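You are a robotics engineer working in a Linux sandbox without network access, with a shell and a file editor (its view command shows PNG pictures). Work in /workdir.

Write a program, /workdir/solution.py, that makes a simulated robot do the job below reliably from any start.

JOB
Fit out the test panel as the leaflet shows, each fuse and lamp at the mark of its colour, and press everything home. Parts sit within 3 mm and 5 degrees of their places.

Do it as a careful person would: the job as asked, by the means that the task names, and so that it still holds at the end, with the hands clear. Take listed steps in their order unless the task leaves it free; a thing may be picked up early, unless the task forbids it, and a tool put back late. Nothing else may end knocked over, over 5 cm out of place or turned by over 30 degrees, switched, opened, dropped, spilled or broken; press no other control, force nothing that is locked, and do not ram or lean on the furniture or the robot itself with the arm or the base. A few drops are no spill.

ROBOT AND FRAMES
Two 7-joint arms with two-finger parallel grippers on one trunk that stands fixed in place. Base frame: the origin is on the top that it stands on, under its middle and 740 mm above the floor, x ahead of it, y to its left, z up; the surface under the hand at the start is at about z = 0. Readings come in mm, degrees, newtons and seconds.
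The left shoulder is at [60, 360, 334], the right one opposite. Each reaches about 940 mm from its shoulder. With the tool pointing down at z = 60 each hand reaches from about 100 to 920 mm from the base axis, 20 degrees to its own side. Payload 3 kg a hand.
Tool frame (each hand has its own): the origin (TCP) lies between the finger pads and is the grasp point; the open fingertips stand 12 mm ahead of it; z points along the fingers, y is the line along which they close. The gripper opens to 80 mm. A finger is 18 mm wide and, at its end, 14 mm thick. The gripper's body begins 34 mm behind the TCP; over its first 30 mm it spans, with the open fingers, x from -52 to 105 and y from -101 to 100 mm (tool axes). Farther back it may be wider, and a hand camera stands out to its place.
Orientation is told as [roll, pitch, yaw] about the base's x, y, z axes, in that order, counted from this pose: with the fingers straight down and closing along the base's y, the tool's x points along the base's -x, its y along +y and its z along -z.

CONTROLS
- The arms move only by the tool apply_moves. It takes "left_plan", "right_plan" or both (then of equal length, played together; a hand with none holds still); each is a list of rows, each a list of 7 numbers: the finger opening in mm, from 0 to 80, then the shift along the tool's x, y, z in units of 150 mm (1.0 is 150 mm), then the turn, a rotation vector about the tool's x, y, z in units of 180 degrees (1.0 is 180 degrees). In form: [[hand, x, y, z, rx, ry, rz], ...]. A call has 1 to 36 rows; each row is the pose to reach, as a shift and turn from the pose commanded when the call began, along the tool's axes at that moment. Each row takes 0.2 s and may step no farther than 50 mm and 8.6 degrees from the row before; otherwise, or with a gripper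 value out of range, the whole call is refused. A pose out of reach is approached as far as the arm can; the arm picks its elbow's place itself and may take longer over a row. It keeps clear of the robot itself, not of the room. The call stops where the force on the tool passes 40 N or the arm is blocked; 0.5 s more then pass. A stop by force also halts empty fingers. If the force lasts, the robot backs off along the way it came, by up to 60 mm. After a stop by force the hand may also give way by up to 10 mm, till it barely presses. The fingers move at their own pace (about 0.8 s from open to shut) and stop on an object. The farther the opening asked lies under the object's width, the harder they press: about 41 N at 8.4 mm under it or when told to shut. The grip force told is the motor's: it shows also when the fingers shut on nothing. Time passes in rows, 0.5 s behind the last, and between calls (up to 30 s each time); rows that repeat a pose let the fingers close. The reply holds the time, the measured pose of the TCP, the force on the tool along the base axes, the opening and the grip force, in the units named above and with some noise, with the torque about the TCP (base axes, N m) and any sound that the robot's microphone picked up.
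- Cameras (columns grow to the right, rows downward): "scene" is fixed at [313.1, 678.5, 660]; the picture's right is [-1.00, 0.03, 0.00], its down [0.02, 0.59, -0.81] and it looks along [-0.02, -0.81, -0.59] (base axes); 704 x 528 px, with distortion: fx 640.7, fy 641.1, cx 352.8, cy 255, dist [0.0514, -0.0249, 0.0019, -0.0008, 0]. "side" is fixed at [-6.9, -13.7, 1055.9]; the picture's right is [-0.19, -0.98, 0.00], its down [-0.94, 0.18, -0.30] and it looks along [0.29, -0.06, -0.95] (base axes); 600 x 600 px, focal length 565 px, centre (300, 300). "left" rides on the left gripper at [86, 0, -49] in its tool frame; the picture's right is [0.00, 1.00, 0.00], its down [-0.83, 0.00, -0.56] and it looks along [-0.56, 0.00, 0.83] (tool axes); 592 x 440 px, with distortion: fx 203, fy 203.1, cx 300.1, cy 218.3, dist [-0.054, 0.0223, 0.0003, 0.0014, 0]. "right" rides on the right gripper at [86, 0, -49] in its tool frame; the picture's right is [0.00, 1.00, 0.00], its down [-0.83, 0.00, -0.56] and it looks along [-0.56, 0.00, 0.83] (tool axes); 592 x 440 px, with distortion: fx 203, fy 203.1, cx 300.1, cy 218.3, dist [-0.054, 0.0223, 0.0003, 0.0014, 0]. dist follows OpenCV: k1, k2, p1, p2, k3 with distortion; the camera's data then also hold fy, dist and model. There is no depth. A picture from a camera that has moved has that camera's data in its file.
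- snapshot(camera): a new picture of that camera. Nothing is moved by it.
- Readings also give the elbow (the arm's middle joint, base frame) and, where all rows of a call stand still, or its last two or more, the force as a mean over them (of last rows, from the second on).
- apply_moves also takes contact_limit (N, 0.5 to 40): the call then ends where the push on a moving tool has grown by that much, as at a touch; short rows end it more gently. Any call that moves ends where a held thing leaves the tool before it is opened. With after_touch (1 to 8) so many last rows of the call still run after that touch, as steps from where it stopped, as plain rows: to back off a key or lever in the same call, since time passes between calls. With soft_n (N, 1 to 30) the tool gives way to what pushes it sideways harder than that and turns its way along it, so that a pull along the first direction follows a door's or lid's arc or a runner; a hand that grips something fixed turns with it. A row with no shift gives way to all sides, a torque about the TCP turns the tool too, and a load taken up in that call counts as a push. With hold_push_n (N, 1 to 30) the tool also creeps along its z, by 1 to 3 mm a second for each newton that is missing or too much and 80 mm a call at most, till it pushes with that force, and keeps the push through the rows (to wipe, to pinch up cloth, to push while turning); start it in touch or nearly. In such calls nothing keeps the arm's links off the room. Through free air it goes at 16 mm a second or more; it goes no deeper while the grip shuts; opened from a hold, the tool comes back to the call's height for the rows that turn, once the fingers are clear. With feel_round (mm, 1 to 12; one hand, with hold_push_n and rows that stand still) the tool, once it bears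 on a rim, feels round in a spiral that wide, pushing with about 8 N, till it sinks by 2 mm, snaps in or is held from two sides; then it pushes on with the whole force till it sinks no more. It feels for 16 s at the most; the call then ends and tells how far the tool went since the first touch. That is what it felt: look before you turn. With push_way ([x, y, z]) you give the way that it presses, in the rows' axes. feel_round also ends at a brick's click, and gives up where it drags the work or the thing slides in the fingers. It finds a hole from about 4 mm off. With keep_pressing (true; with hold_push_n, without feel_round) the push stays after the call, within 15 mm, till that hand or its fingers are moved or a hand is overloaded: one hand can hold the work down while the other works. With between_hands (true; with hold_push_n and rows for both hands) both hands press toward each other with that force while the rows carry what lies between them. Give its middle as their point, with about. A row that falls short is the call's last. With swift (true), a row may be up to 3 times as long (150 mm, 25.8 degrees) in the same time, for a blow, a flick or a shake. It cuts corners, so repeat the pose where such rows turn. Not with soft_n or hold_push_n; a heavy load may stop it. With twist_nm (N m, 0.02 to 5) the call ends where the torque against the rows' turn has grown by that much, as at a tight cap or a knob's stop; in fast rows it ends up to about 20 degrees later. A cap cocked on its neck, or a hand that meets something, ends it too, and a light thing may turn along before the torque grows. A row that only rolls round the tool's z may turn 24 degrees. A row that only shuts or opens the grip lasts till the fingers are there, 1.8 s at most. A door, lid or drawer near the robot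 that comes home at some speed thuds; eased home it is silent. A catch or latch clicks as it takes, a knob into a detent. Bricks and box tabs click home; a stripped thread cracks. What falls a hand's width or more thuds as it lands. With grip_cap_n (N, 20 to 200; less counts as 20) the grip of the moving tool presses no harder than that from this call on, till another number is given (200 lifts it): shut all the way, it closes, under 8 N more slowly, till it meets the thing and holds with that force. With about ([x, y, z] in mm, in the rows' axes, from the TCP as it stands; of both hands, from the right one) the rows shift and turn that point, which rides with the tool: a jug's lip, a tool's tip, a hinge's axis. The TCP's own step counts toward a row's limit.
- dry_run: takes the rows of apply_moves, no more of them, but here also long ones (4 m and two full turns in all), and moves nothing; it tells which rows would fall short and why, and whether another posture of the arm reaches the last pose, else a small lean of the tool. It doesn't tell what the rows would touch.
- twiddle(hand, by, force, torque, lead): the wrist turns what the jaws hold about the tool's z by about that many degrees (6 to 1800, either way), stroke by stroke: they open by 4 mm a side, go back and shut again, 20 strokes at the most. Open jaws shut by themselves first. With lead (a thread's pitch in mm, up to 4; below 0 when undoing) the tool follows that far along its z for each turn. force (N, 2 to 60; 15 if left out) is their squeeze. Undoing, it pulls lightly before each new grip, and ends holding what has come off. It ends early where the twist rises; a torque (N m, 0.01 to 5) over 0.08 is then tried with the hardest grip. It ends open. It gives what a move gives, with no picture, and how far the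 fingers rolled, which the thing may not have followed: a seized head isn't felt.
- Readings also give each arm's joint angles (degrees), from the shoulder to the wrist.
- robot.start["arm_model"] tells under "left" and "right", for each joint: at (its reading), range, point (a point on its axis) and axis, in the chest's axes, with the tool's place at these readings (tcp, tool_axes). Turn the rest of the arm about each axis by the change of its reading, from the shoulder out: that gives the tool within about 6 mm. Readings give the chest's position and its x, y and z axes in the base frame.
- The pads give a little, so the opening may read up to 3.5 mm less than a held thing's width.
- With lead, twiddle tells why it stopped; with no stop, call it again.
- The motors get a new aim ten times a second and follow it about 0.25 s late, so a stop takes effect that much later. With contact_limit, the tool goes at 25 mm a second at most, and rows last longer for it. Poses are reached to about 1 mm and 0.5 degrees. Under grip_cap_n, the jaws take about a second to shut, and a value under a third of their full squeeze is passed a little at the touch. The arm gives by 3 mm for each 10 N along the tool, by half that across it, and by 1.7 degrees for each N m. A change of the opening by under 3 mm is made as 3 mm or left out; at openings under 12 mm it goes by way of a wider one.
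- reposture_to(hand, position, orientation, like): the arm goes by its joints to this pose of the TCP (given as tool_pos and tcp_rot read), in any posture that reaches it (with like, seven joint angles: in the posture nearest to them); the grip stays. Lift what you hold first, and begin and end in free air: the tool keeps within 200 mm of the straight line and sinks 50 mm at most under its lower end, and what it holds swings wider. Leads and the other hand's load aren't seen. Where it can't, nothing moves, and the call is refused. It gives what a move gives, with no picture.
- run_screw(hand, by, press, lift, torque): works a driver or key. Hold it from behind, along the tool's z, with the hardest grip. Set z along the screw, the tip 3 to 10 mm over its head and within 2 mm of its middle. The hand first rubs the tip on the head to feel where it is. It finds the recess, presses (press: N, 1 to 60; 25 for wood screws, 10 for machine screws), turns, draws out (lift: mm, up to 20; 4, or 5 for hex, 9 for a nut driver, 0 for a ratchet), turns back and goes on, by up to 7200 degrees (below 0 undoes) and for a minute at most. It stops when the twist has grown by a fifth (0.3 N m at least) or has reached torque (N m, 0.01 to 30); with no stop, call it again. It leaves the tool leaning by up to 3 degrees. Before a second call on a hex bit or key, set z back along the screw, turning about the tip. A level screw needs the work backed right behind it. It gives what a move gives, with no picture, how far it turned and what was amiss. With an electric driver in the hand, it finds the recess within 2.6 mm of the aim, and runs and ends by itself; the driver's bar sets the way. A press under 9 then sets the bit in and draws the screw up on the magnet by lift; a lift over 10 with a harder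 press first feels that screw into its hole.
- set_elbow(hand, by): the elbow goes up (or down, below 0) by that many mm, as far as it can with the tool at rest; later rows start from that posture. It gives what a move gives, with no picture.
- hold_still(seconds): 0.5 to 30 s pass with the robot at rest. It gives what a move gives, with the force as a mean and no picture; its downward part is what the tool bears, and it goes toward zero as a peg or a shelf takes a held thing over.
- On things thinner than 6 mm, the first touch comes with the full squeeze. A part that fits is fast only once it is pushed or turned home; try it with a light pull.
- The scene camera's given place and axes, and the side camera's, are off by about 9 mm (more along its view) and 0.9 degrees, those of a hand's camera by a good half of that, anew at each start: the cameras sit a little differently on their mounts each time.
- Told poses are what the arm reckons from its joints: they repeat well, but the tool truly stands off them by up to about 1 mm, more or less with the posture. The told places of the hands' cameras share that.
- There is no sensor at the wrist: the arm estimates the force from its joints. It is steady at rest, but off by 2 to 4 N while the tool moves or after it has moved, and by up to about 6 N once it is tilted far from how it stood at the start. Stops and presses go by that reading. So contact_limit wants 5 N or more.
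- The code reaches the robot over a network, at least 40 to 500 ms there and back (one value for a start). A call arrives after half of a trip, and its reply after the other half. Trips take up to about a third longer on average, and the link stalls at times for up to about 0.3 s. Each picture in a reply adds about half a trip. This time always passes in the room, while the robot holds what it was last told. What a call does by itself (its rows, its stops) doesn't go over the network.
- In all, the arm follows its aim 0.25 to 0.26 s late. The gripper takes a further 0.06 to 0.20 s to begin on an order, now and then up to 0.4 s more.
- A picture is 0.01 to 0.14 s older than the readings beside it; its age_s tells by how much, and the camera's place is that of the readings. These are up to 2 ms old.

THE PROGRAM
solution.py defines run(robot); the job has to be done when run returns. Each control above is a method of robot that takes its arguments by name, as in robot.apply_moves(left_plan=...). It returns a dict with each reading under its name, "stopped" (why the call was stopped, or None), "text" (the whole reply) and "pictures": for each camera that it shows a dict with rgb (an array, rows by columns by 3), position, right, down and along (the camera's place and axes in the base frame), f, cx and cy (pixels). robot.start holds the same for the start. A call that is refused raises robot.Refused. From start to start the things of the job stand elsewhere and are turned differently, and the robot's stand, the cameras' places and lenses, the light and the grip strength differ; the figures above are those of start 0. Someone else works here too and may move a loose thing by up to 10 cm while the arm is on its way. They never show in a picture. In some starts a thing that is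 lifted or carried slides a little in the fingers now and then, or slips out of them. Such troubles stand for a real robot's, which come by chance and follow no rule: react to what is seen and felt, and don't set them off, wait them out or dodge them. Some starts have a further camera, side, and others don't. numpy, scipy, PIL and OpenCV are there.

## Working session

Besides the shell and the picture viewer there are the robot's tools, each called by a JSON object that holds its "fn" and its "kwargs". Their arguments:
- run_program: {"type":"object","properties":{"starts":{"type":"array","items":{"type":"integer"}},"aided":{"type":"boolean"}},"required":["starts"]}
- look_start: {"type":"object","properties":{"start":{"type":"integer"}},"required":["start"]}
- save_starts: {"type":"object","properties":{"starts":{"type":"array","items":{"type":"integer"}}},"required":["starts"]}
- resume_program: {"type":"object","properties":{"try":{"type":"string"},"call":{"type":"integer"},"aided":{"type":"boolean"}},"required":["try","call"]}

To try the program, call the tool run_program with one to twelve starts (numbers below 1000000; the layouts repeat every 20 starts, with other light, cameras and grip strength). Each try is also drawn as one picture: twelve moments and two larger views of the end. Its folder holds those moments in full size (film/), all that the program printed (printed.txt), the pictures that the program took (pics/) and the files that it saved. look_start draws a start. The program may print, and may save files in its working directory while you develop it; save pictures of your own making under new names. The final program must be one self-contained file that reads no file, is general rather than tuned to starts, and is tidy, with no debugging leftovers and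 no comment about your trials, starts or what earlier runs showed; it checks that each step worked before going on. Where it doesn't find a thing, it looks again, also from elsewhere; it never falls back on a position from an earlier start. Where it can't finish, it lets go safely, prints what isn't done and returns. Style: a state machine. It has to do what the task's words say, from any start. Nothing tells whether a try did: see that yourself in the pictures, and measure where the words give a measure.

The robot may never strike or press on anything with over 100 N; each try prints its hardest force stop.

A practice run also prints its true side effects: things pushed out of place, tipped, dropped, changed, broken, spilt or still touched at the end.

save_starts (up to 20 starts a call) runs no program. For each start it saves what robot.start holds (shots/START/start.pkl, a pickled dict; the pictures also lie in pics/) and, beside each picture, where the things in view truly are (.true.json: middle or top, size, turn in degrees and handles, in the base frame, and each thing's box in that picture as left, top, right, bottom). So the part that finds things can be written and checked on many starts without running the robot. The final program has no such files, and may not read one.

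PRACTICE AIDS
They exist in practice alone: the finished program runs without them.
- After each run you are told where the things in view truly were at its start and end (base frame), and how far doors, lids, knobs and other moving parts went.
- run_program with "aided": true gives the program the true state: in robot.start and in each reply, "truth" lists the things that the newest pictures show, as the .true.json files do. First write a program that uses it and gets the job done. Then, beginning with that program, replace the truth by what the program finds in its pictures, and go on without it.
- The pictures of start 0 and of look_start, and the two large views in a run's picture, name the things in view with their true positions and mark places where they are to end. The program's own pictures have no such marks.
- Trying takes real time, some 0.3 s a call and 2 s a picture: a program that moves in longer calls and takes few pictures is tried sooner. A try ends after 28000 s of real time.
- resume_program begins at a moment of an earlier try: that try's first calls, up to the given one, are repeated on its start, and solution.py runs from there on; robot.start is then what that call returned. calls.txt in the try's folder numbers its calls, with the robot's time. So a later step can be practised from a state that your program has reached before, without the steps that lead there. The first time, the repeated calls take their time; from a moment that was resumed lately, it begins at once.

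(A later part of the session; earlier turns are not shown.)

```bash
cd /workdir; ls; wc -l src/*.py; cat src/f_job.py
```

```text
dev
pics
runs
shots
solution.py
src
start0
  160 src/a_geom.py
  150 src/b_models.py
  233 src/c_view.py
  217 src/d_find.py
  270 src/e_arm.py
  659 src/f_job.py
 1689 total


# ---------------------------------------------------------------- the job

@dataclass(eq=False)
class Part:
    kind: Kind
    step: int               # of the leaflet
    seat: np.ndarray        # its home in the panel's frame
    body: Body = None       # where it is; None while it is missing
    sure: bool = False      # the way it stands or lies is known well
    home: bool = False
    tries: int = 0
    not_at: list = field(default_factory=list)      # places where a close look did not show it


def parts_list(marks):
    """The parts in the order of the leaflet's steps."""
    columns = list(zip(COLUMNS, marks))[::-1]
    steps = [[(FUSES[colour], FUSE_X, y) for y, colour in columns],
             [(COVER, FUSE_X, y) for y, _ in columns],
             [(LAMPS[colour], LAMP_X, y) for y, colour in columns],
             [(SMALL_CAN, CAN_X, ROWS[1]), (BIG_CAN, CAN_X, ROWS[0])],
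             [(KNOB, *KNOB_AT)],
             [(RELAY, RELAY_X, y) for y in ROWS]]
    return [Part(kind, step, frame((x, y, kind.seated))) for step, places in enumerate(steps) for kind, x, y in places]


class State(Enum):
    SURVEY = auto()
    NEXT_PART = auto()
    SEARCH = auto()
    PLAN = auto()
    APPROACH = auto()
    GRASP = auto()
    LIFT = auto()
    CARRY = auto()
    ALIGN = auto()
    PRESS = auto()
    RELEASE = auto()
    VERIFY = auto()
    SET_DOWN = auto()
    PUT_BACK = auto()
    DROPPED = auto()
    FIND_PANEL_AGAIN = auto()
    FINISH = auto()
    DONE = auto()


SEEN, PLAINLY_SEEN = 0.45, 0.6      # scores of a sighting
MOST_TRIES = 30
LOOKOUTS = ([(340, 160), (380, 300), (340, 440)],
            [(450, 20), (280, 20), (280, 230), (450, 230), (450, 560), (280, 560)])
CALIBRATION_ANGLES = ((0, 15), (-40, 15), (0, 0), (40, 15), (0, 35))


class Job:
    """The state machine. Each state is the method of its name and returns the next state."""

    def __init__(self, robot):
        self.robot = robot
        self.arms = [Arm(robot, side) for side in ('left', 'right')]
        self.panel = self.board = None
        self.parts, self.holders = [], []
        self.part = self.route = None
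        self.homeward = False   # the route ends in the part's socket
        self.held = None        # the pose of the part in the tool frame, while it is in the fingers
        self.lost_near = None   # where a part has just gone missing
        self.failed = []        # picks of the part in work that went wrong
        self.seatings = 0

    def run(self):
        state = State.SURVEY
        while state is not State.DONE:
            try:
                state = getattr(self, state.name.lower())()
            except (self.robot.Refused, Stuck) as trouble:
                print(f'Cannot go on: {trouble}')
                state = State.DONE if state is State.FINISH else State.FINISH

    # ------------------------------------------------------------ what is known

    def others(self, but=None):
        """The panel and all parts but the one in work, or but the given one."""
        return [self.panel] + [part.body for part in self.parts if part.body and part is not (but or self.part)]

    def floors(self):
        return [self.board, Body([PLATE], self.panel.pose)]

    def obstacles(self):
        """The things to keep off; beyond the board's far edge the leaflet's slope counts as solid."""
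        far = self.board.points[:, 0].max()
        slope = [box(far + 518 + 0.55 * z, 0, 0, z + 10, 1000, 1700) for z in range(0, 260, 10)]
        return [self.board] + self.others() + self.holders + [Body(slope, np.eye(4))]

    def load(self, tool):
        """The held part, with the tool at this pose."""
        return Body(self.part.kind.solids, tool @ self.held)

    def seat(self):
        return self.panel.pose @ self.part.seat

    def goal(self):
        """Where the held part is to go; a socket is taken where it was last seen."""
        if not self.homeward:
            return self.route.goal
        turn = heading((inv(self.seat()) @ self.route.goal)[:3, 0])
        return self.seat() @ frame(yaw=15 * round(turn / 15))

    def swung_too_far(self):
        return self.arm.strain(self.goal() @ inv(self.held)) == np.inf

    def goal_tool(self):
        """The tool's pose with the part at its goal, or the planned one if the hand cannot be turned that far."""
        return self.goal() @ (self.route.grip if self.swung_too_far() else inv(self.held))

    def off_seat(self, body):
        """How far a part is beside its home and above it, and by how many degrees it is turned."""
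        local = inv(self.seat()) @ body.pose
        shift = placed(local, body.solids[0].middle) - body.solids[0].middle
        period = self.part.kind.period
        turn = abs(wrapped(heading(local[:3, 0]), period)) if period else 0
        return norm(shift[:2]), shift[2], max(tilt_of(local), turn)

    def move_panel(self, pose):
        for part in self.parts:
            if part.home:
                part.body.pose = pose @ inv(self.panel.pose) @ part.body.pose
        self.panel = Body(self.panel.solids, pose)

    def lose(self, part):
        part.not_at.append(part.body.middle)
        self.lost_near, part.body = part.body.middle, None

    def free_spots(self):
        """Places to set a part down at, on the board or on the table at its ends, as (cost, point)."""
        relief = Relief(self.obstacles())
        half = np.ptp(BOARD.points[:, :2], axis=0) / 2
        grid = [*product(*map(np.linspace, 25 - half, half - 25, (9, 25)), [0]),
                *product((30, 110), (-half[1] - 110, half[1] + 110), [0])]
        grid = placed(self.board.pose, BOARD.middle + grid)
        grid[:, 2] = Relief([self.board]).under(grid)
        room = sum(relief.under(grid, margin) < grid[:, 2] + 1 for margin in range(10, 101, 10))
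        costs = np.where(room > 3, 6 * (10 - room) + 0.04 * norm(grid - self.part.body.middle, axis=1), np.inf)
        spots = []
        while len(spots) < 24 and costs.min() < np.inf:
            spots.append((costs.min(), grid[costs.argmin()]))
            costs[norm(grid - spots[-1][1], axis=1) < 70] = np.inf
        return spots

    def goal_stages(self):
        """Where the part can be taken, as (cost, pose): home, upright on a free spot, or lying on one.

        Where the hand cannot get low enough, it is let go a little above the spot.
        """
        kind, spots = self.part.kind, self.free_spots()
        home = [(abs(yaw) * (not kind.period), self.seat() @ frame(yaw=yaw))
                for yaw in ROUND if yaw % (kind.period or 15) == 0]
        upright = [(cost + 10 * fall + 0.3 * abs(wrapped(yaw, kind.period or 15)), frame(spot + (0, 0, fall), yaw))
                   for (cost, spot), yaw, fall in product(spots, ROUND, (0, 6))]
        sides = [shifted(stance, *-Body(kind.solids, stance).points.mean(0)[:2])
                 for stance in kind.stances if 45 < tilt_of(stance) < 135]
        falls = (0, 10, 20) if tilt_of(self.part.body.pose) > 135 else (0,)
        lying = [(cost + 5 * fall, frame(spot + (0, 0, fall), yaw) @ stance)
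                 for (cost, spot), yaw, fall, stance in product(spots[:12], ROUND[::3], falls, sides)]
        return [goals for goals in (home, upright, lying) if goals]

    # ------------------------------------------------------------ moving about

    def use(self, arm):
        """Makes an arm the working one, after parking the other."""
        if arm is not self.arm:
            self.park()
            self.arm = arm

    def park(self):
        arm = self.arm
        if not arm.is_at(arm.rest):
            self.go(arm.rest)
        if not arm.is_at(arm.rest) or np.abs(arm.joints - arm.easy).max() > 25:
            arm.unwind()
        if not arm.is_at(arm.rest):
            raise Stuck(f'the {arm.side} arm cannot be parked')

    def reaches(self, arm, poses):
        self.use(arm)
        return arm.reaches(poses)

    def cross(self, target, rise_only=False):
        """Goes to above a pose, high enough to clear all that is known, with room for a load to slide."""
        arm, part = self.arm, self.part
        height, bodies = target[2, 3], []
        if self.panel:
            bodies = self.obstacles() + ([part.body] if part and part.body and self.held is None else [])
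        relief = Relief(bodies)
        for pose in [arm.aim] + tool_path(arm.aim, target, int(norm((target - arm.aim)[:3, 3]) / 15) + 16):
            height = max(height, pose[2, 3] + 12 - relief.gap(hand_at(pose, max(arm.asked, arm.opening)), 10))
            if self.held is not None:
                height = max(height, pose[2, 3] + 26 - relief.gap(self.load(pose).points, 25))
        if height > arm.aim[2, 3] + 3 and not arm.move(shifted(arm.aim, z=height - arm.aim[2, 3]), step=30):
            return False
        return rise_only or arm.move(shifted(target, z=height - target[2, 3]))

    def travel(self, target):
        """As cross; if the arm runs into its limits, it unwinds and sets out once more."""
        if self.cross(target):
            return True
        if self.arm.stopped:
            return False
        self.arm.unwind()
        return not self.arm.stopped and self.cross(target)

    def go(self, target):
        return self.cross(target) and (self.arm.pose[2, 3] < target[2, 3] + 5 or self.arm.move(target))

    def let_go(self):
        arm, part = self.arm, self.part
        part.body, part.sure, self.held = part.kind.unspun(self.load(arm.pose)), False, None
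        arm.set_fingers(arm.opening + SPARE_AT_PLACE)
        arm.rise(35)

    def look_around(self, stations):
        """Pictures of both hands, each from these stations on its own side."""
        views = []
        for arm in sorted(self.arms, key=lambda arm: arm is not self.arm):
            self.use(arm)
            arm.asked = 80
            for x, y in stations:
                self.go(arm.lookout(x, arm.sign * y))
                views.append(arm.look())
        return views

    def look_over(self, point, height):
        """Pictures of the working hand from three sides of a point."""
        views = []
        for x, y in ((40, -60), (90, 0), (40, 60)):
            self.go(self.arm.lookout(np.clip(point[0] + x, 250, 470), point[1] + y, height))
            views.append(self.arm.look())
        return views

    # ------------------------------------------------------------ looking

    def area_around(self, low, high, margin):
        """The lowest and highest (x, y) to search; it ends at the board's far edge, where the leaflet stands."""
        return low[:2] - margin, np.minimum(high[:2] + margin, (self.board.points[:, 0].max() + 5, np.inf))

    def board_area(self, margin):
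        return self.area_around(self.board.points.min(0), self.board.points.max(0), margin)

    def spot_missing(self, views, area, fallen):
        """Searches the pictures for all missing parts."""
        floor, sightings = Relief(self.floors()), []
        missing = [part for part in self.parts if not part.body]
        known = [self.panel] + [part.body for part in self.parts if part.body]
        for kind in dict.fromkeys(part.kind for part in missing):
            stances = kind.stances if fallen else [frame((0, 0, kind.raised))]
            sockets = [self.panel.pose @ part.seat for part in missing if part.kind is kind and fallen]
            not_at = [point for part in missing if part.kind is kind for point in part.not_at]
            sightings += [(score - 0.1 * sum(norm(body.middle - point) < 10 for point in not_at), kind, body)
                          for score, body in find_part(kind, views, stances, area, floor.under, known, sockets)]
        for score, kind, body in sorted(sightings, key=lambda entry: -entry[0]):
            part = next((part for part in missing if part.kind is kind and not part.body), None)
            free = all(norm(body.middle - other.body.middle) > 18 or kind is COVER and other.kind in FUSES.values()
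                       for other in self.parts if other.body)
            if part and free and score > SEEN:
                part.body, part.sure = body, body.level and not fallen

    def check_neighbours(self, view):
        """Counts as missing the waiting parts that this picture should show well, but does not."""
        for part in self.parts:
            if part.body and part.sure and not part.home and part is not self.part:
                others = self.others(but=part)
                points = part.body.points
                if norm(part.body.middle - view.pose[:3, 3]) < 260 and view.shows(points, others[1:]).mean() > 0.9:
                    score, body = sighting(part.kind, part.body, [view], others, 3)
                    if score < 0.7 * SEEN or norm(body.middle - part.body.middle) > 6:
                        self.lose(part)

    def follow(self, views):
        """(score, body) of the part in work in close pictures; if there is doubt, all around it is searched."""
        part, others, floor = self.part, self.others(), Relief(self.floors()).under
        score, body = sighting(part.kind, part.body, views, others, 3, floor)
        if not part.sure:
            area = self.area_around(part.body.middle, part.body.middle, 120)
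            for rival, elsewhere in find_part(part.kind, views, part.kind.stances, area, floor, others)[:1]:
                if rival > score + 0.04:
                    return rival, elsewhere
        return score, body

    def measure_held(self, view):
        """Measures how the part sits in the fingers now; tells whether the picture bears that out.

        A slide straight down is tried first; only if that fits badly may the part have shifted and swung too.
        """
        solids, expected = self.part.kind.solids, view.tool @ self.held
        contrast = Contrast(solids, [view], ())
        pivot = frame(view.tool[:3, 3], tool_angles(view.tool)[0])

        def best_of(guesses, spread):
            fits = []
            for slide, swing in guesses:
                guess = Body(solids, nudged(expected, np.array([0, 0, -slide, 0, swing, 0.0]), pivot))
                body, support = fit_pose([view], guess, spread, (), (2.5, 1.5), pivot)
                score = (contrast(body, [view])[0] + 2 * support) / (3 * self.part.kind.plain)
                fits.append((score - 0.04 * bool(slide or swing), body))
            return max(fits, key=lambda fit: fit[0])

        score, body = best_of(product(range(-6, 25, 2), [0]), (0.1, 1, 2, 0.2, 0.3, 0.4))
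        if score < 0.7:
            loose_score, loose = best_of(product(range(-6, 25, 6), range(-40, 41, 8)), (2, 1, 2, 1, 5, 1))
            if loose_score > score + 0.1:
                score, body = loose_score, loose
        if score > 0.7 * SEEN:
            self.held = inv(view.tool) @ body.pose
< truncated lines 331-339 >
...  pivot=frame(self.seat()[:3, 3]), within=130)
            fits.append((support - 0.03 * bool(x or y), panel))
        support, panel = max(fits, key=lambda fit: fit[0])
        if support > 0.55:
            self.move_panel(panel.pose)
        return support > 0.4

    def calibrate_camera(self, arm, survey):
        self.use(arm)
        views = [view for view in survey if view.camera is arm.camera]
        for distance in (175, 200, 160):
            for yaw, pitch in CALIBRATION_ANGLES:
                tool = tool_frame(self.panel.pose[:3, 3], yaw, pitch)
                aim = arm.camera.seat[:3, 3] + distance * np.array([-0.25, 0, 0.97])
                self.go(tool @ frame(-aim))
                views.append(arm.look())
            panel, support = calibrate(arm.camera, views, self.panel)
            if support > 0.58:
                self.move_panel(frame(panel.pose[:3, 3], heading(panel.pose[:3, 0])))
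                return True
        return False

    # ------------------------------------------------------------ states: finding things

    def survey(self):
        """Finds the panel, calibrates both hand cameras on it, and finds the parts."""
        for arm in self.arms:
            arm.rise(max(0, 280 - arm.pose[2, 3]))
            arm.move(shifted(arm.rest, z=arm.pose[2, 3] - arm.rest[2, 3]))
            if not arm.move(arm.rest):
                arm.unwind()
            arm.easy = arm.joints
        views, found = [], None
        for stations in LOOKOUTS:
            views += self.look_around(stations)
            for arm in self.arms:
                pixels = np.vstack([view.rgb.reshape(-1, 3) for view in views if view.camera is arm.camera])
                arm.camera.white = pixels[pixels[:, 2] >= np.percentile(pixels[:, 2], 97)].mean(0)
            if found := find_panel(views):
                break
        if not found:
            print('The panel was not found.')
            return State.FINISH
        panel, marks = found
        self.panel = Body(panel.solids, frame((*panel.pose[:2, 3], PANEL_TOP), heading(panel.pose[:3, 0])))
        self.board = Body([BOARD], self.panel.pose)
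        self.parts = parts_list(marks)
        for arm in sorted(self.arms, key=lambda arm: arm is not self.arm):
            if not self.calibrate_camera(arm, views):
                print(f'The {arm.side} camera could not be calibrated.')
                return State.FINISH
        for view in views:
            view.maps.clear()
        self.board.pose = self.panel.pose
        self.spot_missing(views, self.board_area(0), fallen=False)
        self.holders = [Body(part.kind.holder, frame(part.body.pose[:3, 3], heading(self.board.pose[:3, 0])))
                        for part in self.parts if part.body and part.kind.holder]
        return State.NEXT_PART

    def next_part(self):
        """Within a step, a part that is hard to get at waits for the others, which may make room."""
        waiting = [part for part in self.parts if not part.home]
        self.part = min(waiting, key=lambda part: (part.step, part.tries), default=None)
        self.failed.clear()
        return State.PLAN if self.part else State.FINISH

    def search(self):
        """Looks for missing parts: near where one was lost, then from more and more places."""
        near, self.lost_near = self.lost_near, None
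        if near is not None:
            self.use(max(self.arms, key=lambda arm: arm.sign * near[1] + 260 * (arm is self.arm)))
            self.arm.asked = 80
            views = self.look_over(near, 170)
            self.check_neighbours(views[1])
            self.lost_near = None
            self.spot_missing(views, self.area_around(near, near, 170), fallen=True)
        for stations, margin in zip(LOOKOUTS, (100, 300)):
            if not all(part.body for part in self.parts):
                self.spot_missing(self.look_around(stations), self.board_area(margin), fallen=True)
        if self.part.body:
            return State.PLAN
        print(f'The {self.part.kind.name} was not found.')
        return State.FINISH

    def find_panel_again(self):
        """The panel is not where it was: finds it from above, with the part still in hand."""
        self.part.tries += 1
        back = inv(self.panel.pose)
        fitted = [Body(part.kind.solids, back @ part.body.pose) for part in self.parts if part.home]
        found = find_panel(self.look_over(placed(self.panel.pose, (MARK_X, COLUMNS[1], 0)), 220), fitted)
        if found:
            pose = found[0].pose
            self.move_panel(frame((*pose[:2, 3], self.panel.pose[2, 3]), heading(pose[:3, 0])))
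        if self.arm.opening < 5:
            return State.DROPPED
        return State.CARRY if self.part.tries < MOST_TRIES else State.PUT_BACK

    # ------------------------------------------------------------ states: taking a part

    def plan(self):
        """Chooses the route: home if possible, else a detour that stands the part up or brings it to more room."""
        part = self.part
        part.tries += 1
        if part.tries > MOST_TRIES:
            return State.FINISH
        if not part.body or self.lost_near is not None:
            return State.SEARCH
        stages, relief = self.goal_stages(), Relief(self.obstacles())
        arms = sorted(self.arms, key=lambda arm: arm is not self.arm)
        for stage in range(int(tilt_of(part.body.pose) > 45), len(stages)):
            self.route = Planner(part.kind, stages, relief, arms, self.reaches).route(part.body, stage, self.failed)
            if self.route:
                self.homeward = stage == 0
                self.use(self.route.arm)
                return State.APPROACH
        self.park()
        self.lose(part)
        part.tries += 4
        return State.NEXT_PART

    def pick_failed(self):
        self.failed.append((self.arm, self.part.body.pose @ self.route.grip))
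        return State.PLAN

    def hover(self):
        """A pose over the part to look from: with the hand set straight, if the arm reaches that."""
        above = shifted(self.part.body.pose @ self.route.grip, z=30)
        yaw, pitch, _ = tool_angles(above)
        straight = tool_frame(above[:3, 3], yaw, max(pitch, 5))
        alike = norm(turn_between(above, straight)) < 6
        return straight if alike or self.arm.reaches([shifted(straight, z=50), straight]) else above

    def approach(self):
        """Hovers over the part and looks, until it is seen where the hand expects it."""
        arm, part = self.arm, self.part
        planned = part.body
        arm.asked = self.route.opening
        for _ in range(8):
            hover = self.hover()
            if not self.travel(hover):
                self.park()
                return self.pick_failed()
            views = [arm.look()]
            for side in () if part.sure and part.body.level else (-30, 30):
                self.cross(shifted(hover, *placed(frame(yaw=tool_angles(hover)[0]), (45, side, 0))))
                views.append(arm.look())
            score, body = self.follow(views)
            off = norm(body.middle - part.body.middle)
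            self.check_neighbours(views[0])
            if len(views) == 1 and (score < PLAINLY_SEEN or off > 5):
                part.sure = False
                continue
            if score < SEEN:
                self.lose(part)
                return State.PLAN
            part.body, part.sure = body, True
            moved = norm(body.middle - planned.middle) > 5 or norm(turn_between(body.pose, planned.pose)) > 6
            if moved or self.lost_near is not None:
                return State.PLAN
            if off < 1.5:
                return State.GRASP
        return State.PLAN

    def grasp(self):
        """Goes down round the part, looks once more, and shuts the fingers."""
        arm, part, route = self.arm, self.part, self.route
        target = part.body.pose @ route.grip
        if not self.travel(shifted(target, z=30)):
            self.park()
            return self.pick_failed()
        height, empty = arm.aim[2, 3], False
        if arm.feel(target, limit=10):
            score, body = sighting(part.kind, part.body, [arm.look()], self.others(), 0.7)
            seen = score > 0.7 * SEEN and norm(body.middle - part.body.middle) < 2
            if seen or self.failed:
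                arm.set_fingers(0)
                if -4 < arm.opening - route.width < 2.5:
                    return self.taken(body if seen else part.body)
                empty = arm.opening < 5
                arm.set_fingers(route.opening)
        arm.rise(height - arm.aim[2, 3])
        part.sure = False
        self.pick_failed()
        if empty:
            self.lose(part)
        return State.PLAN

    def taken(self, body):
        """Notes how the part is held. One that stands in its socket already is pressed without lifting it."""
        self.held = inv(self.arm.pose) @ body.pose
        self.held[1, 3] -= placed(self.held, self.route.grip[:3, 3])[1]
        self.seatings = 0
        beside, above, turn = self.off_seat(body)
        started = self.homeward and beside < 2 and above < self.part.kind.entry and turn < 8
        return State.PRESS if started else State.LIFT

    def lift(self):
        arm = self.arm
        if not arm.feel(shifted(arm.aim, z=18), step=4.5, limit=9) and arm.stopped and arm.opening > 5:
            beside, above, _ = self.off_seat(self.load(arm.pose))
            if self.homeward and beside < 5 and above < self.part.kind.entry:
                return State.PRESS
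        if arm.opening > 5:
            self.cross(self.goal_tool(), rise_only=True)
        return self.grip_trouble(arm.look()) or State.CARRY

    def grip_trouble(self, view):
        """The state to go on with if the part is lost, or is not held well enough for its socket; else None."""
        if self.arm.opening < 5:
            return State.DROPPED
        well_held = self.measure_held(view) and not self.swung_too_far()
        return State.PUT_BACK if self.homeward and not well_held and len(self.failed) < 3 else None

    def carry(self):
        arm = self.arm
        for _ in range(3):
            if self.travel(shifted(self.goal_tool(), z=self.part.kind.entry)):
                return State.ALIGN if self.homeward else State.SET_DOWN
            if trouble := self.grip_trouble(arm.look()):
                return trouble
        return State.PUT_BACK

    # ------------------------------------------------------------ states: fitting it

    def align(self):
        """Lowers the part to just over its socket, measuring both in the same pictures."""
        arm = self.arm
        for _ in range(6):
            view = arm.look()
            if trouble := self.grip_trouble(view):
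                return trouble
            if not self.measure_panel(view, self.load(view.tool)):
                return State.FIND_PANEL_AGAIN
            hover = shifted(self.goal_tool(), z=self.part.kind.entry + 5)
            miss = (hover - arm.aim)[:3, 3]
            there = norm(miss[:2]) < 1.5 and abs(miss[2]) < 3
            if not there and (norm(miss[:2]) > 2 or miss[2] > 0):
                arm.feel(shifted(hover, z=max(0, -miss[2])))
            if arm.feel(hover) and there:
                break
            if arm.stopped and arm.opening > 5:
                arm.rise(8)
        return State.PRESS

    def press(self):
        """Pushes the part in until it is at its depth and, if it is of that sort, has clicked."""
        arm, kind = self.arm, self.part.kind
        arm.clicks = 0
        self.seatings += 1
        arm.feel(shifted(self.goal_tool(), z=-1), step=2.5, limit=6)
        for attempt in range(3):
            if arm.opening < 5:
                return State.DROPPED
            arm.push_down(min(kind.push + 3 * attempt, 30), 14, soft_n=3)
            _, above, _ = self.off_seat(self.load(arm.pose))
            arm.ease()
            if above < 1 and (arm.clicks or not kind.clicks or attempt):
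                return State.RELEASE
            if above > 2 and not arm.clicks and attempt < 2:
                arm.rise(3)
                arm.push_down(kind.push, 3, feel_round=3)
        if arm.clicks or self.seatings >= 3:
            return State.RELEASE
        if arm.feel(shifted(self.goal_tool(), z=kind.entry + 8), limit=12) or arm.opening < 5:
            return State.ALIGN
        return State.RELEASE

    def release(self):
        self.let_go()
        return State.VERIFY

    def verify(self):
        part, view = self.part, self.arm.look()
        self.measure_panel(view, part.body)
        home = Body(part.kind.solids, self.goal())
        body, support = fit_pose([view], home, (0.4, 0.4, 2, 1, 3, 2), self.others(), (3, 2, 1.5))
        beside, above, turn = self.off_seat(body)
        part.home = support > 0.45 and beside < 2.5 and above < 2.5 and turn < 4.5
        if part.home:
            part.body = home
        return State.NEXT_PART if part.home else State.PLAN

    # ------------------------------------------------------------ states: mending and ending

    def lower_until_it_rests(self):
        """Sets the held part down on what is under it, as far as there is room for the hand, and notes it there."""
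        arm, relief = self.arm, Relief(self.obstacles())
        way = min(relief.gap(self.load(arm.aim).points, 0) + 8,
                  relief.gap(hand_at(arm.aim, arm.opening + SPARE_AT_PLACE), 1))
        arm.feel(shifted(arm.aim, z=-max(way, 0)), step=3, limit=6)
        self.let_go()

    def set_down(self):
        """Ends a detour: the part is left on a free spot, to be taken anew."""
        self.measure_held(self.arm.look())
        self.travel(self.goal_tool())
        if self.arm.opening < 5:
            return State.DROPPED
        self.lower_until_it_rests()
        self.failed.clear()
        self.park()
        return State.PLAN

    def put_back(self):
        """Takes a part that is not held well back to where it came from."""
        self.pick_failed()
        self.travel(self.part.body.pose @ self.route.grip)
        if self.arm.opening < 5:
            return State.DROPPED
        self.lower_until_it_rests()
        return State.PLAN

    def dropped(self):
        self.lost_near = self.arm.pose[:3, 3]
        self.held = self.part.body = None
        self.part.not_at.clear()
        self.failed.clear()
        self.arm.rise(40)
        return State.PLAN

    def finish(self):
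        """Sets down what is held, clears the hand, and says what is not done."""
        if self.held is not None:
            self.arm.rise(10)
            self.lower_until_it_rests()
        self.park()
        missing = [part.kind.name for part in self.parts if not part.home]
        if missing or not self.parts:
            print('Not done:', ', '.join(missing) or 'no part was fitted')
        else:
            print('All parts are fitted and pressed home.')
        return State.DONE


def run(robot):
    Job(robot).run()
```

```bash
cd /workdir; cat src/a_geom.py src/b_models.py; sed -n 325,342p src/f_job.py
```

```text
"""Fits out the test panel: fuses, covers, lamps, capacitors, knob and relays, in the leaflet's order.

Lengths are in mm, angles in degrees, forces in N. Poses are 4 x 4 matrices in the base frame.
"""
import heapq
from contextlib import suppress
from dataclasses import dataclass, field
from enum import Enum, auto
from functools import cached_property, lru_cache
from itertools import combinations, count, permutations, product

import cv2
import numpy as np
from scipy.optimize import least_squares
from scipy.spatial import ConvexHull
from scipy.spatial.transform import Rotation

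inv, norm = np.linalg.inv, np.linalg.norm
DOWN = np.diag([-1.0, 1.0, -1.0, 1.0])


# ---------------------------------------------------------------- poses

def frame(at=(0, 0, 0), yaw=0, pitch=0, roll=0):
    pose = np.eye(4)
    pose[:3, :3] = Rotation.from_euler('xyz', [roll, pitch, yaw], degrees=True).as_matrix()
    pose[:3, 3] = at
    return pose


def tool_frame(at, yaw=0, pitch=0, roll=0):
    """A pose of the tool; with all angles zero the fingers point straight down."""
    return frame(at, yaw, pitch, roll) @ DOWN


def tool_angles(pose):
    """Yaw, pitch and roll of a pose of the tool, or of a stack of poses."""
    m = np.moveaxis(pose @ DOWN, (-2, -1), (0, 1))
    return np.degrees([np.arctan2(m[1, 0], m[0, 0]), -np.arcsin(m[2, 0].clip(-1, 1)), np.arctan2(m[2, 1], m[2, 2])])


def tool_path(start, end, steps):
    """So many poses on the straight way to `end`; the hand turns by way of its front."""
    first, last = (np.r_[pose[:3, 3], tool_angles(pose)] for pose in (start, end))
    return [tool_frame(stop[:3], *stop[3:]) for stop in np.linspace(first, last, steps + 1)[1:]]


def shifted(pose, x=0, y=0, z=0):
    moved = pose.copy()
    moved[:3, 3] += (x, y, z)
    return moved


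def nudged(pose, change, pivot):
    """The pose shifted by change[:3] and turned by the rotation vector change[3:], both in the pivot's frame."""
    step = np.eye(4)
    step[:3, :3] = cv2.Rodrigues(np.radians(change[3:]))[0]
    step[:3, 3] = change[:3]
    return pivot @ step @ inv(pivot) @ pose


def placed(pose, points):
    return np.asarray(points, float) @ pose[:3, :3].T + pose[:3, 3]


def turn_between(a, b):
    return Rotation.from_matrix(a[:3, :3].T @ b[:3, :3]).as_rotvec(degrees=True)


def tilt_of(pose):
    return np.degrees(np.arccos(np.clip(pose[2, 2], -1, 1)))


def wrapped(angle, period=360):
    return (angle + period / 2) % period - period / 2


def heading(direction):
    return np.degrees(np.arctan2(direction[1], direction[0]))


# ---------------------------------------------------------------- shapes

class Solid:
    """A convex piece spanned by rings of points; `rims` are rings that show as edges inside its outline."""

    def __init__(self, rings, colour=None, rims=(), traced=True):
        self.rings, self.colour, self.rims, self.traced = np.array(rings, float), colour, rims, traced
        self.points = self.rings.reshape(-1, 3)
        self.middle = self.points.mean(0)
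        self.radius = norm(self.points - self.middle, axis=1).max()
        flat = len(rings) == 1
        self.planes = None if flat else np.unique(ConvexHull(self.points).equations.round(4), axis=0)

    def moved(self, pose):
        return Solid(placed(pose, self.rings), self.colour, self.rims, self.traced)


def lathe(x, y, profile, **looks):
    """An upright round solid from (height, radius) pairs; a single pair gives a flat disc."""
    a = np.linspace(0, 2 * np.pi, 28, endpoint=False)
    return Solid([np.c_[x + r * np.cos(a), y + r * np.sin(a), z + 0 * a] for z, r in profile], **looks)


def block(x, y, profile, corner=0.0, **looks):
    """An upright box from (height, length, width) triples, its corners cut off by `corner`."""
    sx, sy = np.repeat([1, -1, -1, 1], 2), np.repeat([1, 1, -1, -1], 2)
    cut = corner * np.array([0, 1, 1, 0, 0, 1, 1, 0])
    return Solid([np.c_[x + sx * (a / 2 - cut), y + sy * (b / 2 - corner + cut), z + 0 * cut]
                  for z, a, b in profile], **looks)


def drum(x, y, low, high, radius, **looks):
    return lathe(x, y, [(low, radius), (high, radius)], **looks)


def box(x, y, low, high, length, width, **looks):
    return block(x, y, [(low, length, width), (high, length, width)], **looks)


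@dataclass(eq=False)
class Body:
    solids: list
    pose: np.ndarray
    level: bool = False     # it rests squarely on a floor of known height

    @property
    def middle(self):
        return placed(self.pose, self.solids[0].middle)

    @property
    def points(self):
        return placed(self.pose, np.vstack([solid.points for solid in self.solids]))

    def contains(self, points, margin):
        local = placed(inv(self.pose), points)
        return np.any([(local @ solid.planes[:, :3].T + solid.planes[:, 3]).max(1) < margin
                       for solid in self.solids if solid.planes is not None], axis=0)


def hidden(points, eye, body, margin):
    """Which of the points are covered by the body, grown by the margin, as seen from the eye."""
    back = inv(body.pose)
    eye = placed(back, eye)
    sight = placed(back, points) - eye
    length = norm(sight, axis=1)
    sight /= length[:, None]
    covered = np.zeros(len(points), bool)
    for solid in body.solids:
        if solid.planes is None:
            continue
        centre = solid.middle - eye
        near = np.flatnonzero(centre @ centre - (sight @ centre) ** 2 < (solid.radius + 3) ** 2)
        if len(near):
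            slope = sight[near] @ solid.planes[:, :3].T + 1e-12
            cross = (margin - solid.planes[:, :3] @ eye - solid.planes[:, 3]) / slope
            enter = np.where(slope < 0, cross, -np.inf).max(1)
            leave = np.where(slope > 0, cross, np.inf).min(1)
            covered[near] |= (enter < leave) & (enter < length[near]) & (enter > 0)
    return covered


@lru_cache
def hand_solids(opening):
    """The fingers and the gripper's body in the tool frame."""
    solids = [box(0, 0, -90, -34, 42, 202), box(-36, 0, -100, -37, 32, 44), box(80, 0, -75, -34, 50, 50),
              box(0, 0, -290, -100, 110, 110, corner=30)]
    for side in (-1, 1):
        def section(z, inner, outer, width):
            return [(x * width / 2, side * (opening / 2 + y), z) for x in (-1, 1) for y in (inner, outer)]
        solids += [Solid([section(12, 0, 13.5, 18), section(-8, 0, 16, 18)]),
                   Solid([section(-6, 5, 16, 20), section(-34, 22, 36, 22)])]
    return solids


@lru_cache
def hand_points(opening):
    """Points all over the hand's surface, and the few of them that are its outermost corners."""
    points = []
    for solid in hand_solids(opening):
        corners = solid.points[ConvexHull(solid.points).simplices]
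        for a, b, c in corners:
            u, v = np.meshgrid(*(np.linspace(0, 1, int(norm(side) / 5) + 2) for side in (b - a, c - a)))
            inside = u + v < 1.001
            points.append(a + np.outer(u[inside], b - a) + np.outer(v[inside], c - a))
    points = np.vstack(points)
    corners = np.vstack([solid.points for solid in hand_solids(opening)])
    return (points[np.unique((points / 2.5).round(), axis=0, return_index=True)[1]],
            corners[ConvexHull(corners).vertices])


COLOURS = ('red', 'yellow', 'blue')
COLUMNS = (122, 64, 6)
MARK_X, FUSE_X, LAMP_X, CAN_X, RELAY_X = 20, -40, 58, 58, -62
ROWS = (-58, -122)
KNOB_AT = (-2, -90)
BOARD_TOP, PANEL_TOP = 12, 36
BOARD = box(45, 0, -PANEL_TOP, BOARD_TOP - PANEL_TOP, 310, 780)
PLATE = box(0, 0, BOARD_TOP - PANEL_TOP, -1.5, 189.5, 309.5, corner=1.5, traced=False)


@lru_cache
def fittings(marks):
    """The bare panel and what is on it, with marks of these colours. Its origin is the middle of the panel's top."""
    solids = [lathe(x, y, [(0.5, 3.5)]) for x, y in product((-87, 87), (-147, 147))]
    for y, colour in zip(COLUMNS, marks):
        solids += [block(MARK_X, y, [(0.4, 24.3, 24.3)], colour=colour),
                   box(FUSE_X, y, 0.5, 9.2, 65.8, 26.8, corner=1.5, colour='white'),
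                   lathe(LAMP_X, y, [(13.5, 7.7)]), drum(LAMP_X, y, 0, 13.5, 13.3, traced=False)]
        solids += [box(FUSE_X + x, y, 9, 25, 17, 21, colour='yellow', traced=False) for x in (-22, 22)]
    for y, outer, inner in zip(ROWS, (21.6, 17.1), (17.9, 13.3)):
        solids += [lathe(CAN_X, y, [(15.2, outer)]), lathe(CAN_X, y, [(15.2, inner)]),
                   drum(CAN_X, y, 0, 15.2, outer, traced=False),
                   box(RELAY_X, y, 0, 11.9, 37.9, 31.9, corner=1.5, colour='white')]
        solids += [lathe(RELAY_X + x, y + side, [(11.9, 2.2)]) for x, side in ((10, 0), (-8, 8), (-8, -8))]
    return solids + [PLATE, lathe(*KNOB_AT, [(5.2, 12)]), drum(*KNOB_AT, 0, 20, 4.5, traced=False)]


@dataclass(eq=False)
class Kind:
    """A kind of part. Its frame stands at its foot, z up; the first solid is the one it is known by."""
    name: str
    solids: list
    period: int             # it looks alike after a turn of so much about z; 0 if it is round
    widths: dict            # its width between the fingers, by the tool's turn against it
    grips: tuple            # heights of the grasp point over its foot, best first
    seated: float           # height of its foot over the panel when it is home
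    entry: float            # how far above home it can first touch its socket
    push: float
    clicks: bool = True
    offsets: tuple = (0,)   # where along its x it can be held
    holder: tuple = ()      # what it is laid out in, in its own frame
    raised: float = 0       # how far that holds its foot off the board
    fallen: tuple = ()      # (pitch, roll) in which it may lie after a fall
    axis: int = None        # which of its axes it is round about
    plain: float = 1        # how plainly it stands out against wood

    @property
    def stances(self):
        """The poses in which it can rest on a level floor, upright first."""
        poses = [frame(pitch=pitch, roll=roll) for pitch, roll in [(0, 0), *self.fallen]]
        return [shifted(pose, z=-Body(self.solids, pose).points[:, 2].min()) for pose in poses]

    def unspun(self, body):
        """The body with a standard turn about the axis that it is round about; that turn cannot be seen."""
        if self.axis is None:
            return body
        direction = body.pose[:3, self.axis]
        towards, slope = heading(direction), np.degrees(np.arcsin(direction[2].clip(-1, 1)))
        pose = frame(body.middle, towards, 45 * self.axis - slope)
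        if self.axis == 2 and abs(slope) > 45:
            pose = pose @ frame(yaw=-np.sign(slope) * towards)
        return Body(body.solids, pose @ frame(-self.solids[0].middle))

    def settled(self, body, ground):
        """The body in the nearest pose in which it rests squarely, in its holder or on a floor of that height."""
        body, choices = self.unspun(body), []
        for stance in self.stances + [frame((0, 0, self.raised))]:
            axis = 0 if abs(stance[2, 0]) < 0.5 else 2
            pose = frame((0, 0, ground), heading(body.pose[:3, axis]) - heading(stance[:3, axis])) @ stance
            shift = body.middle - placed(pose, self.solids[0].middle)
            choices.append((norm(turn_between(pose, body.pose)) + 2 * abs(shift[2]), shifted(pose, *shift[:2])))
        return Body(body.solids, min(choices, key=lambda choice: choice[0])[1], level=True)


ROUND = range(-180, 180, 15)


def fuse_kind(colour):
    caps = [lathe(0, 0, [(end * 15.5, 6.9), (end * 24.9, 6.9), (end * 25.6, 6)], rims=[0]) for end in (-1, 1)]
    solids = [solid.moved(frame((0, 0, 7), pitch=90)) for solid in [drum(0, 0, -15.5, 15.5, 6.7, colour=colour)] + caps]
    cradle = [box(x, 0, -5, 7, 8, 22, traced=False) for x in (-20, 20)]
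    return Kind(f'{colour} fuse', solids, 180, {0: 13, 180: 13, 90: 51, -90: 51}, (13,), 13, 12, 22,
                offsets=(0, -12, 12), holder=cradle, raised=5, axis=0)


def lamp_kind(colour):
    solids = [lathe(0, 0, [(14, 11.1), (27.7, 11.1), (33, 9.8), (37, 6.6), (38.4, 3)], colour=colour),
              drum(0, 0, 0, 14, 7)]
    return Kind(f'{colour} lamp', solids, 0, dict.fromkeys(ROUND, 21), (31, 27, 21), 1, 14, 20,
                holder=[box(0, 0, 0, 14, 30, 66, traced=False)], fallen=[(90, 0)], axis=2)


def can_kind(name, radius, height, side, top, plain):
    solids = [lathe(0, 0, [(0, radius), (height - 0.9, radius), (height, radius - 0.9)], colour=side),
              lathe(0, 0, [(height + 0.8, radius - 1.5)], colour=top),
              box(0, 0, height, height + 8, 6, 15, traced=False)]
    return Kind(name, solids, 0, dict.fromkeys(ROUND, 2 * radius), (height - 12, height - 7, height / 2),
                0, 16, 20, clicks=False, fallen=[(90, 0)], axis=2, plain=plain)


FUSES = {colour: fuse_kind(colour) for colour in COLOURS}
LAMPS = {colour: lamp_kind(colour) for colour in COLOURS}
BIG_CAN = can_kind('big capacitor', 17.4, 62.3, 'grey', 'brown', 0.7)
SMALL_CAN = can_kind('small capacitor', 12.9, 50.3, 'black', 'maroon', 0.8)
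COVER = Kind('fuse cover',
             [block(0, 0, [(0, 72.4, 34.4), (32, 72.4, 34.4), (33, 71.4, 32.4)], corner=1.5, colour='white'),
              block(0, 0, [(33, 37.2, 14.8), (41.5, 37.2, 14.8), (42.5, 35.2, 12.8)], corner=1, colour='white')],
             180, {0: 34, 180: 34, 90: 72.6, -90: 72.6}, (32, 25, 18), 0, 29, 24, fallen=[(0, 90), (90, 0)])
KNOB = Kind('knob', [lathe(0, 0, [(11.3, 14.1), (13, 16), (21.6, 16), (25.8, 12.2)], colour='red'),
                     drum(0, 0, 0.5, 11.3, 8.8, colour='red')],
            0, dict.fromkeys(ROUND, 31), (20, 25, 16, 12), 10, 11, 22,
            fallen=[(90, 0), (60, 0), (180, 0)], axis=2)
RELAY = Kind('relay',
             [block(0, 0, [(17.2, 33.4, 27.4), (52.3, 33.4, 27.4), (53.1, 31.8, 25.8)], corner=0.8, colour='orange'),
              block(-10.9, 0, [(54.1, 6, 14)], colour='white'), box(0, 0, 11.5, 17.2, 33.4, 27.6, colour='black'),
              box(1, 0, 0, 11, 22, 20, traced=False)],
             360, {0: 27, 180: 27, 90: 33, -90: 33}, (36, 43), 2, 11, 25,
             holder=[box(0, 0, -1, 12, 44, 38, traced=False)], raised=1,
             fallen=[(90, 0), (-90, 0), (0, 90), (0, -90), (180, 0)])
            fits.append((support - 0.03 * bool(x or y), panel))
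        support, panel = max(fits, key=lambda fit: fit[0])
        if support > 0.55:
            self.move_panel(panel.pose)
        return support > 0.4

    def calibrate_camera(self, arm, survey):
        self.use(arm)
        views = [view for view in survey if view.camera is arm.camera]
        for distance in (175, 200, 160):
            for yaw, pitch in CALIBRATION_ANGLES:
                tool = tool_frame(self.panel.pose[:3, 3], yaw, pitch)
                aim = arm.camera.seat[:3, 3] + distance * np.array([-0.25, 0, 0.97])
                self.go(tool @ frame(-aim))
                views.append(arm.look())
            panel, support = calibrate(arm.camera, views, self.panel)
            if support > 0.58:
                self.move_panel(frame(panel.pose[:3, 3], heading(panel.pose[:3, 0])))
```

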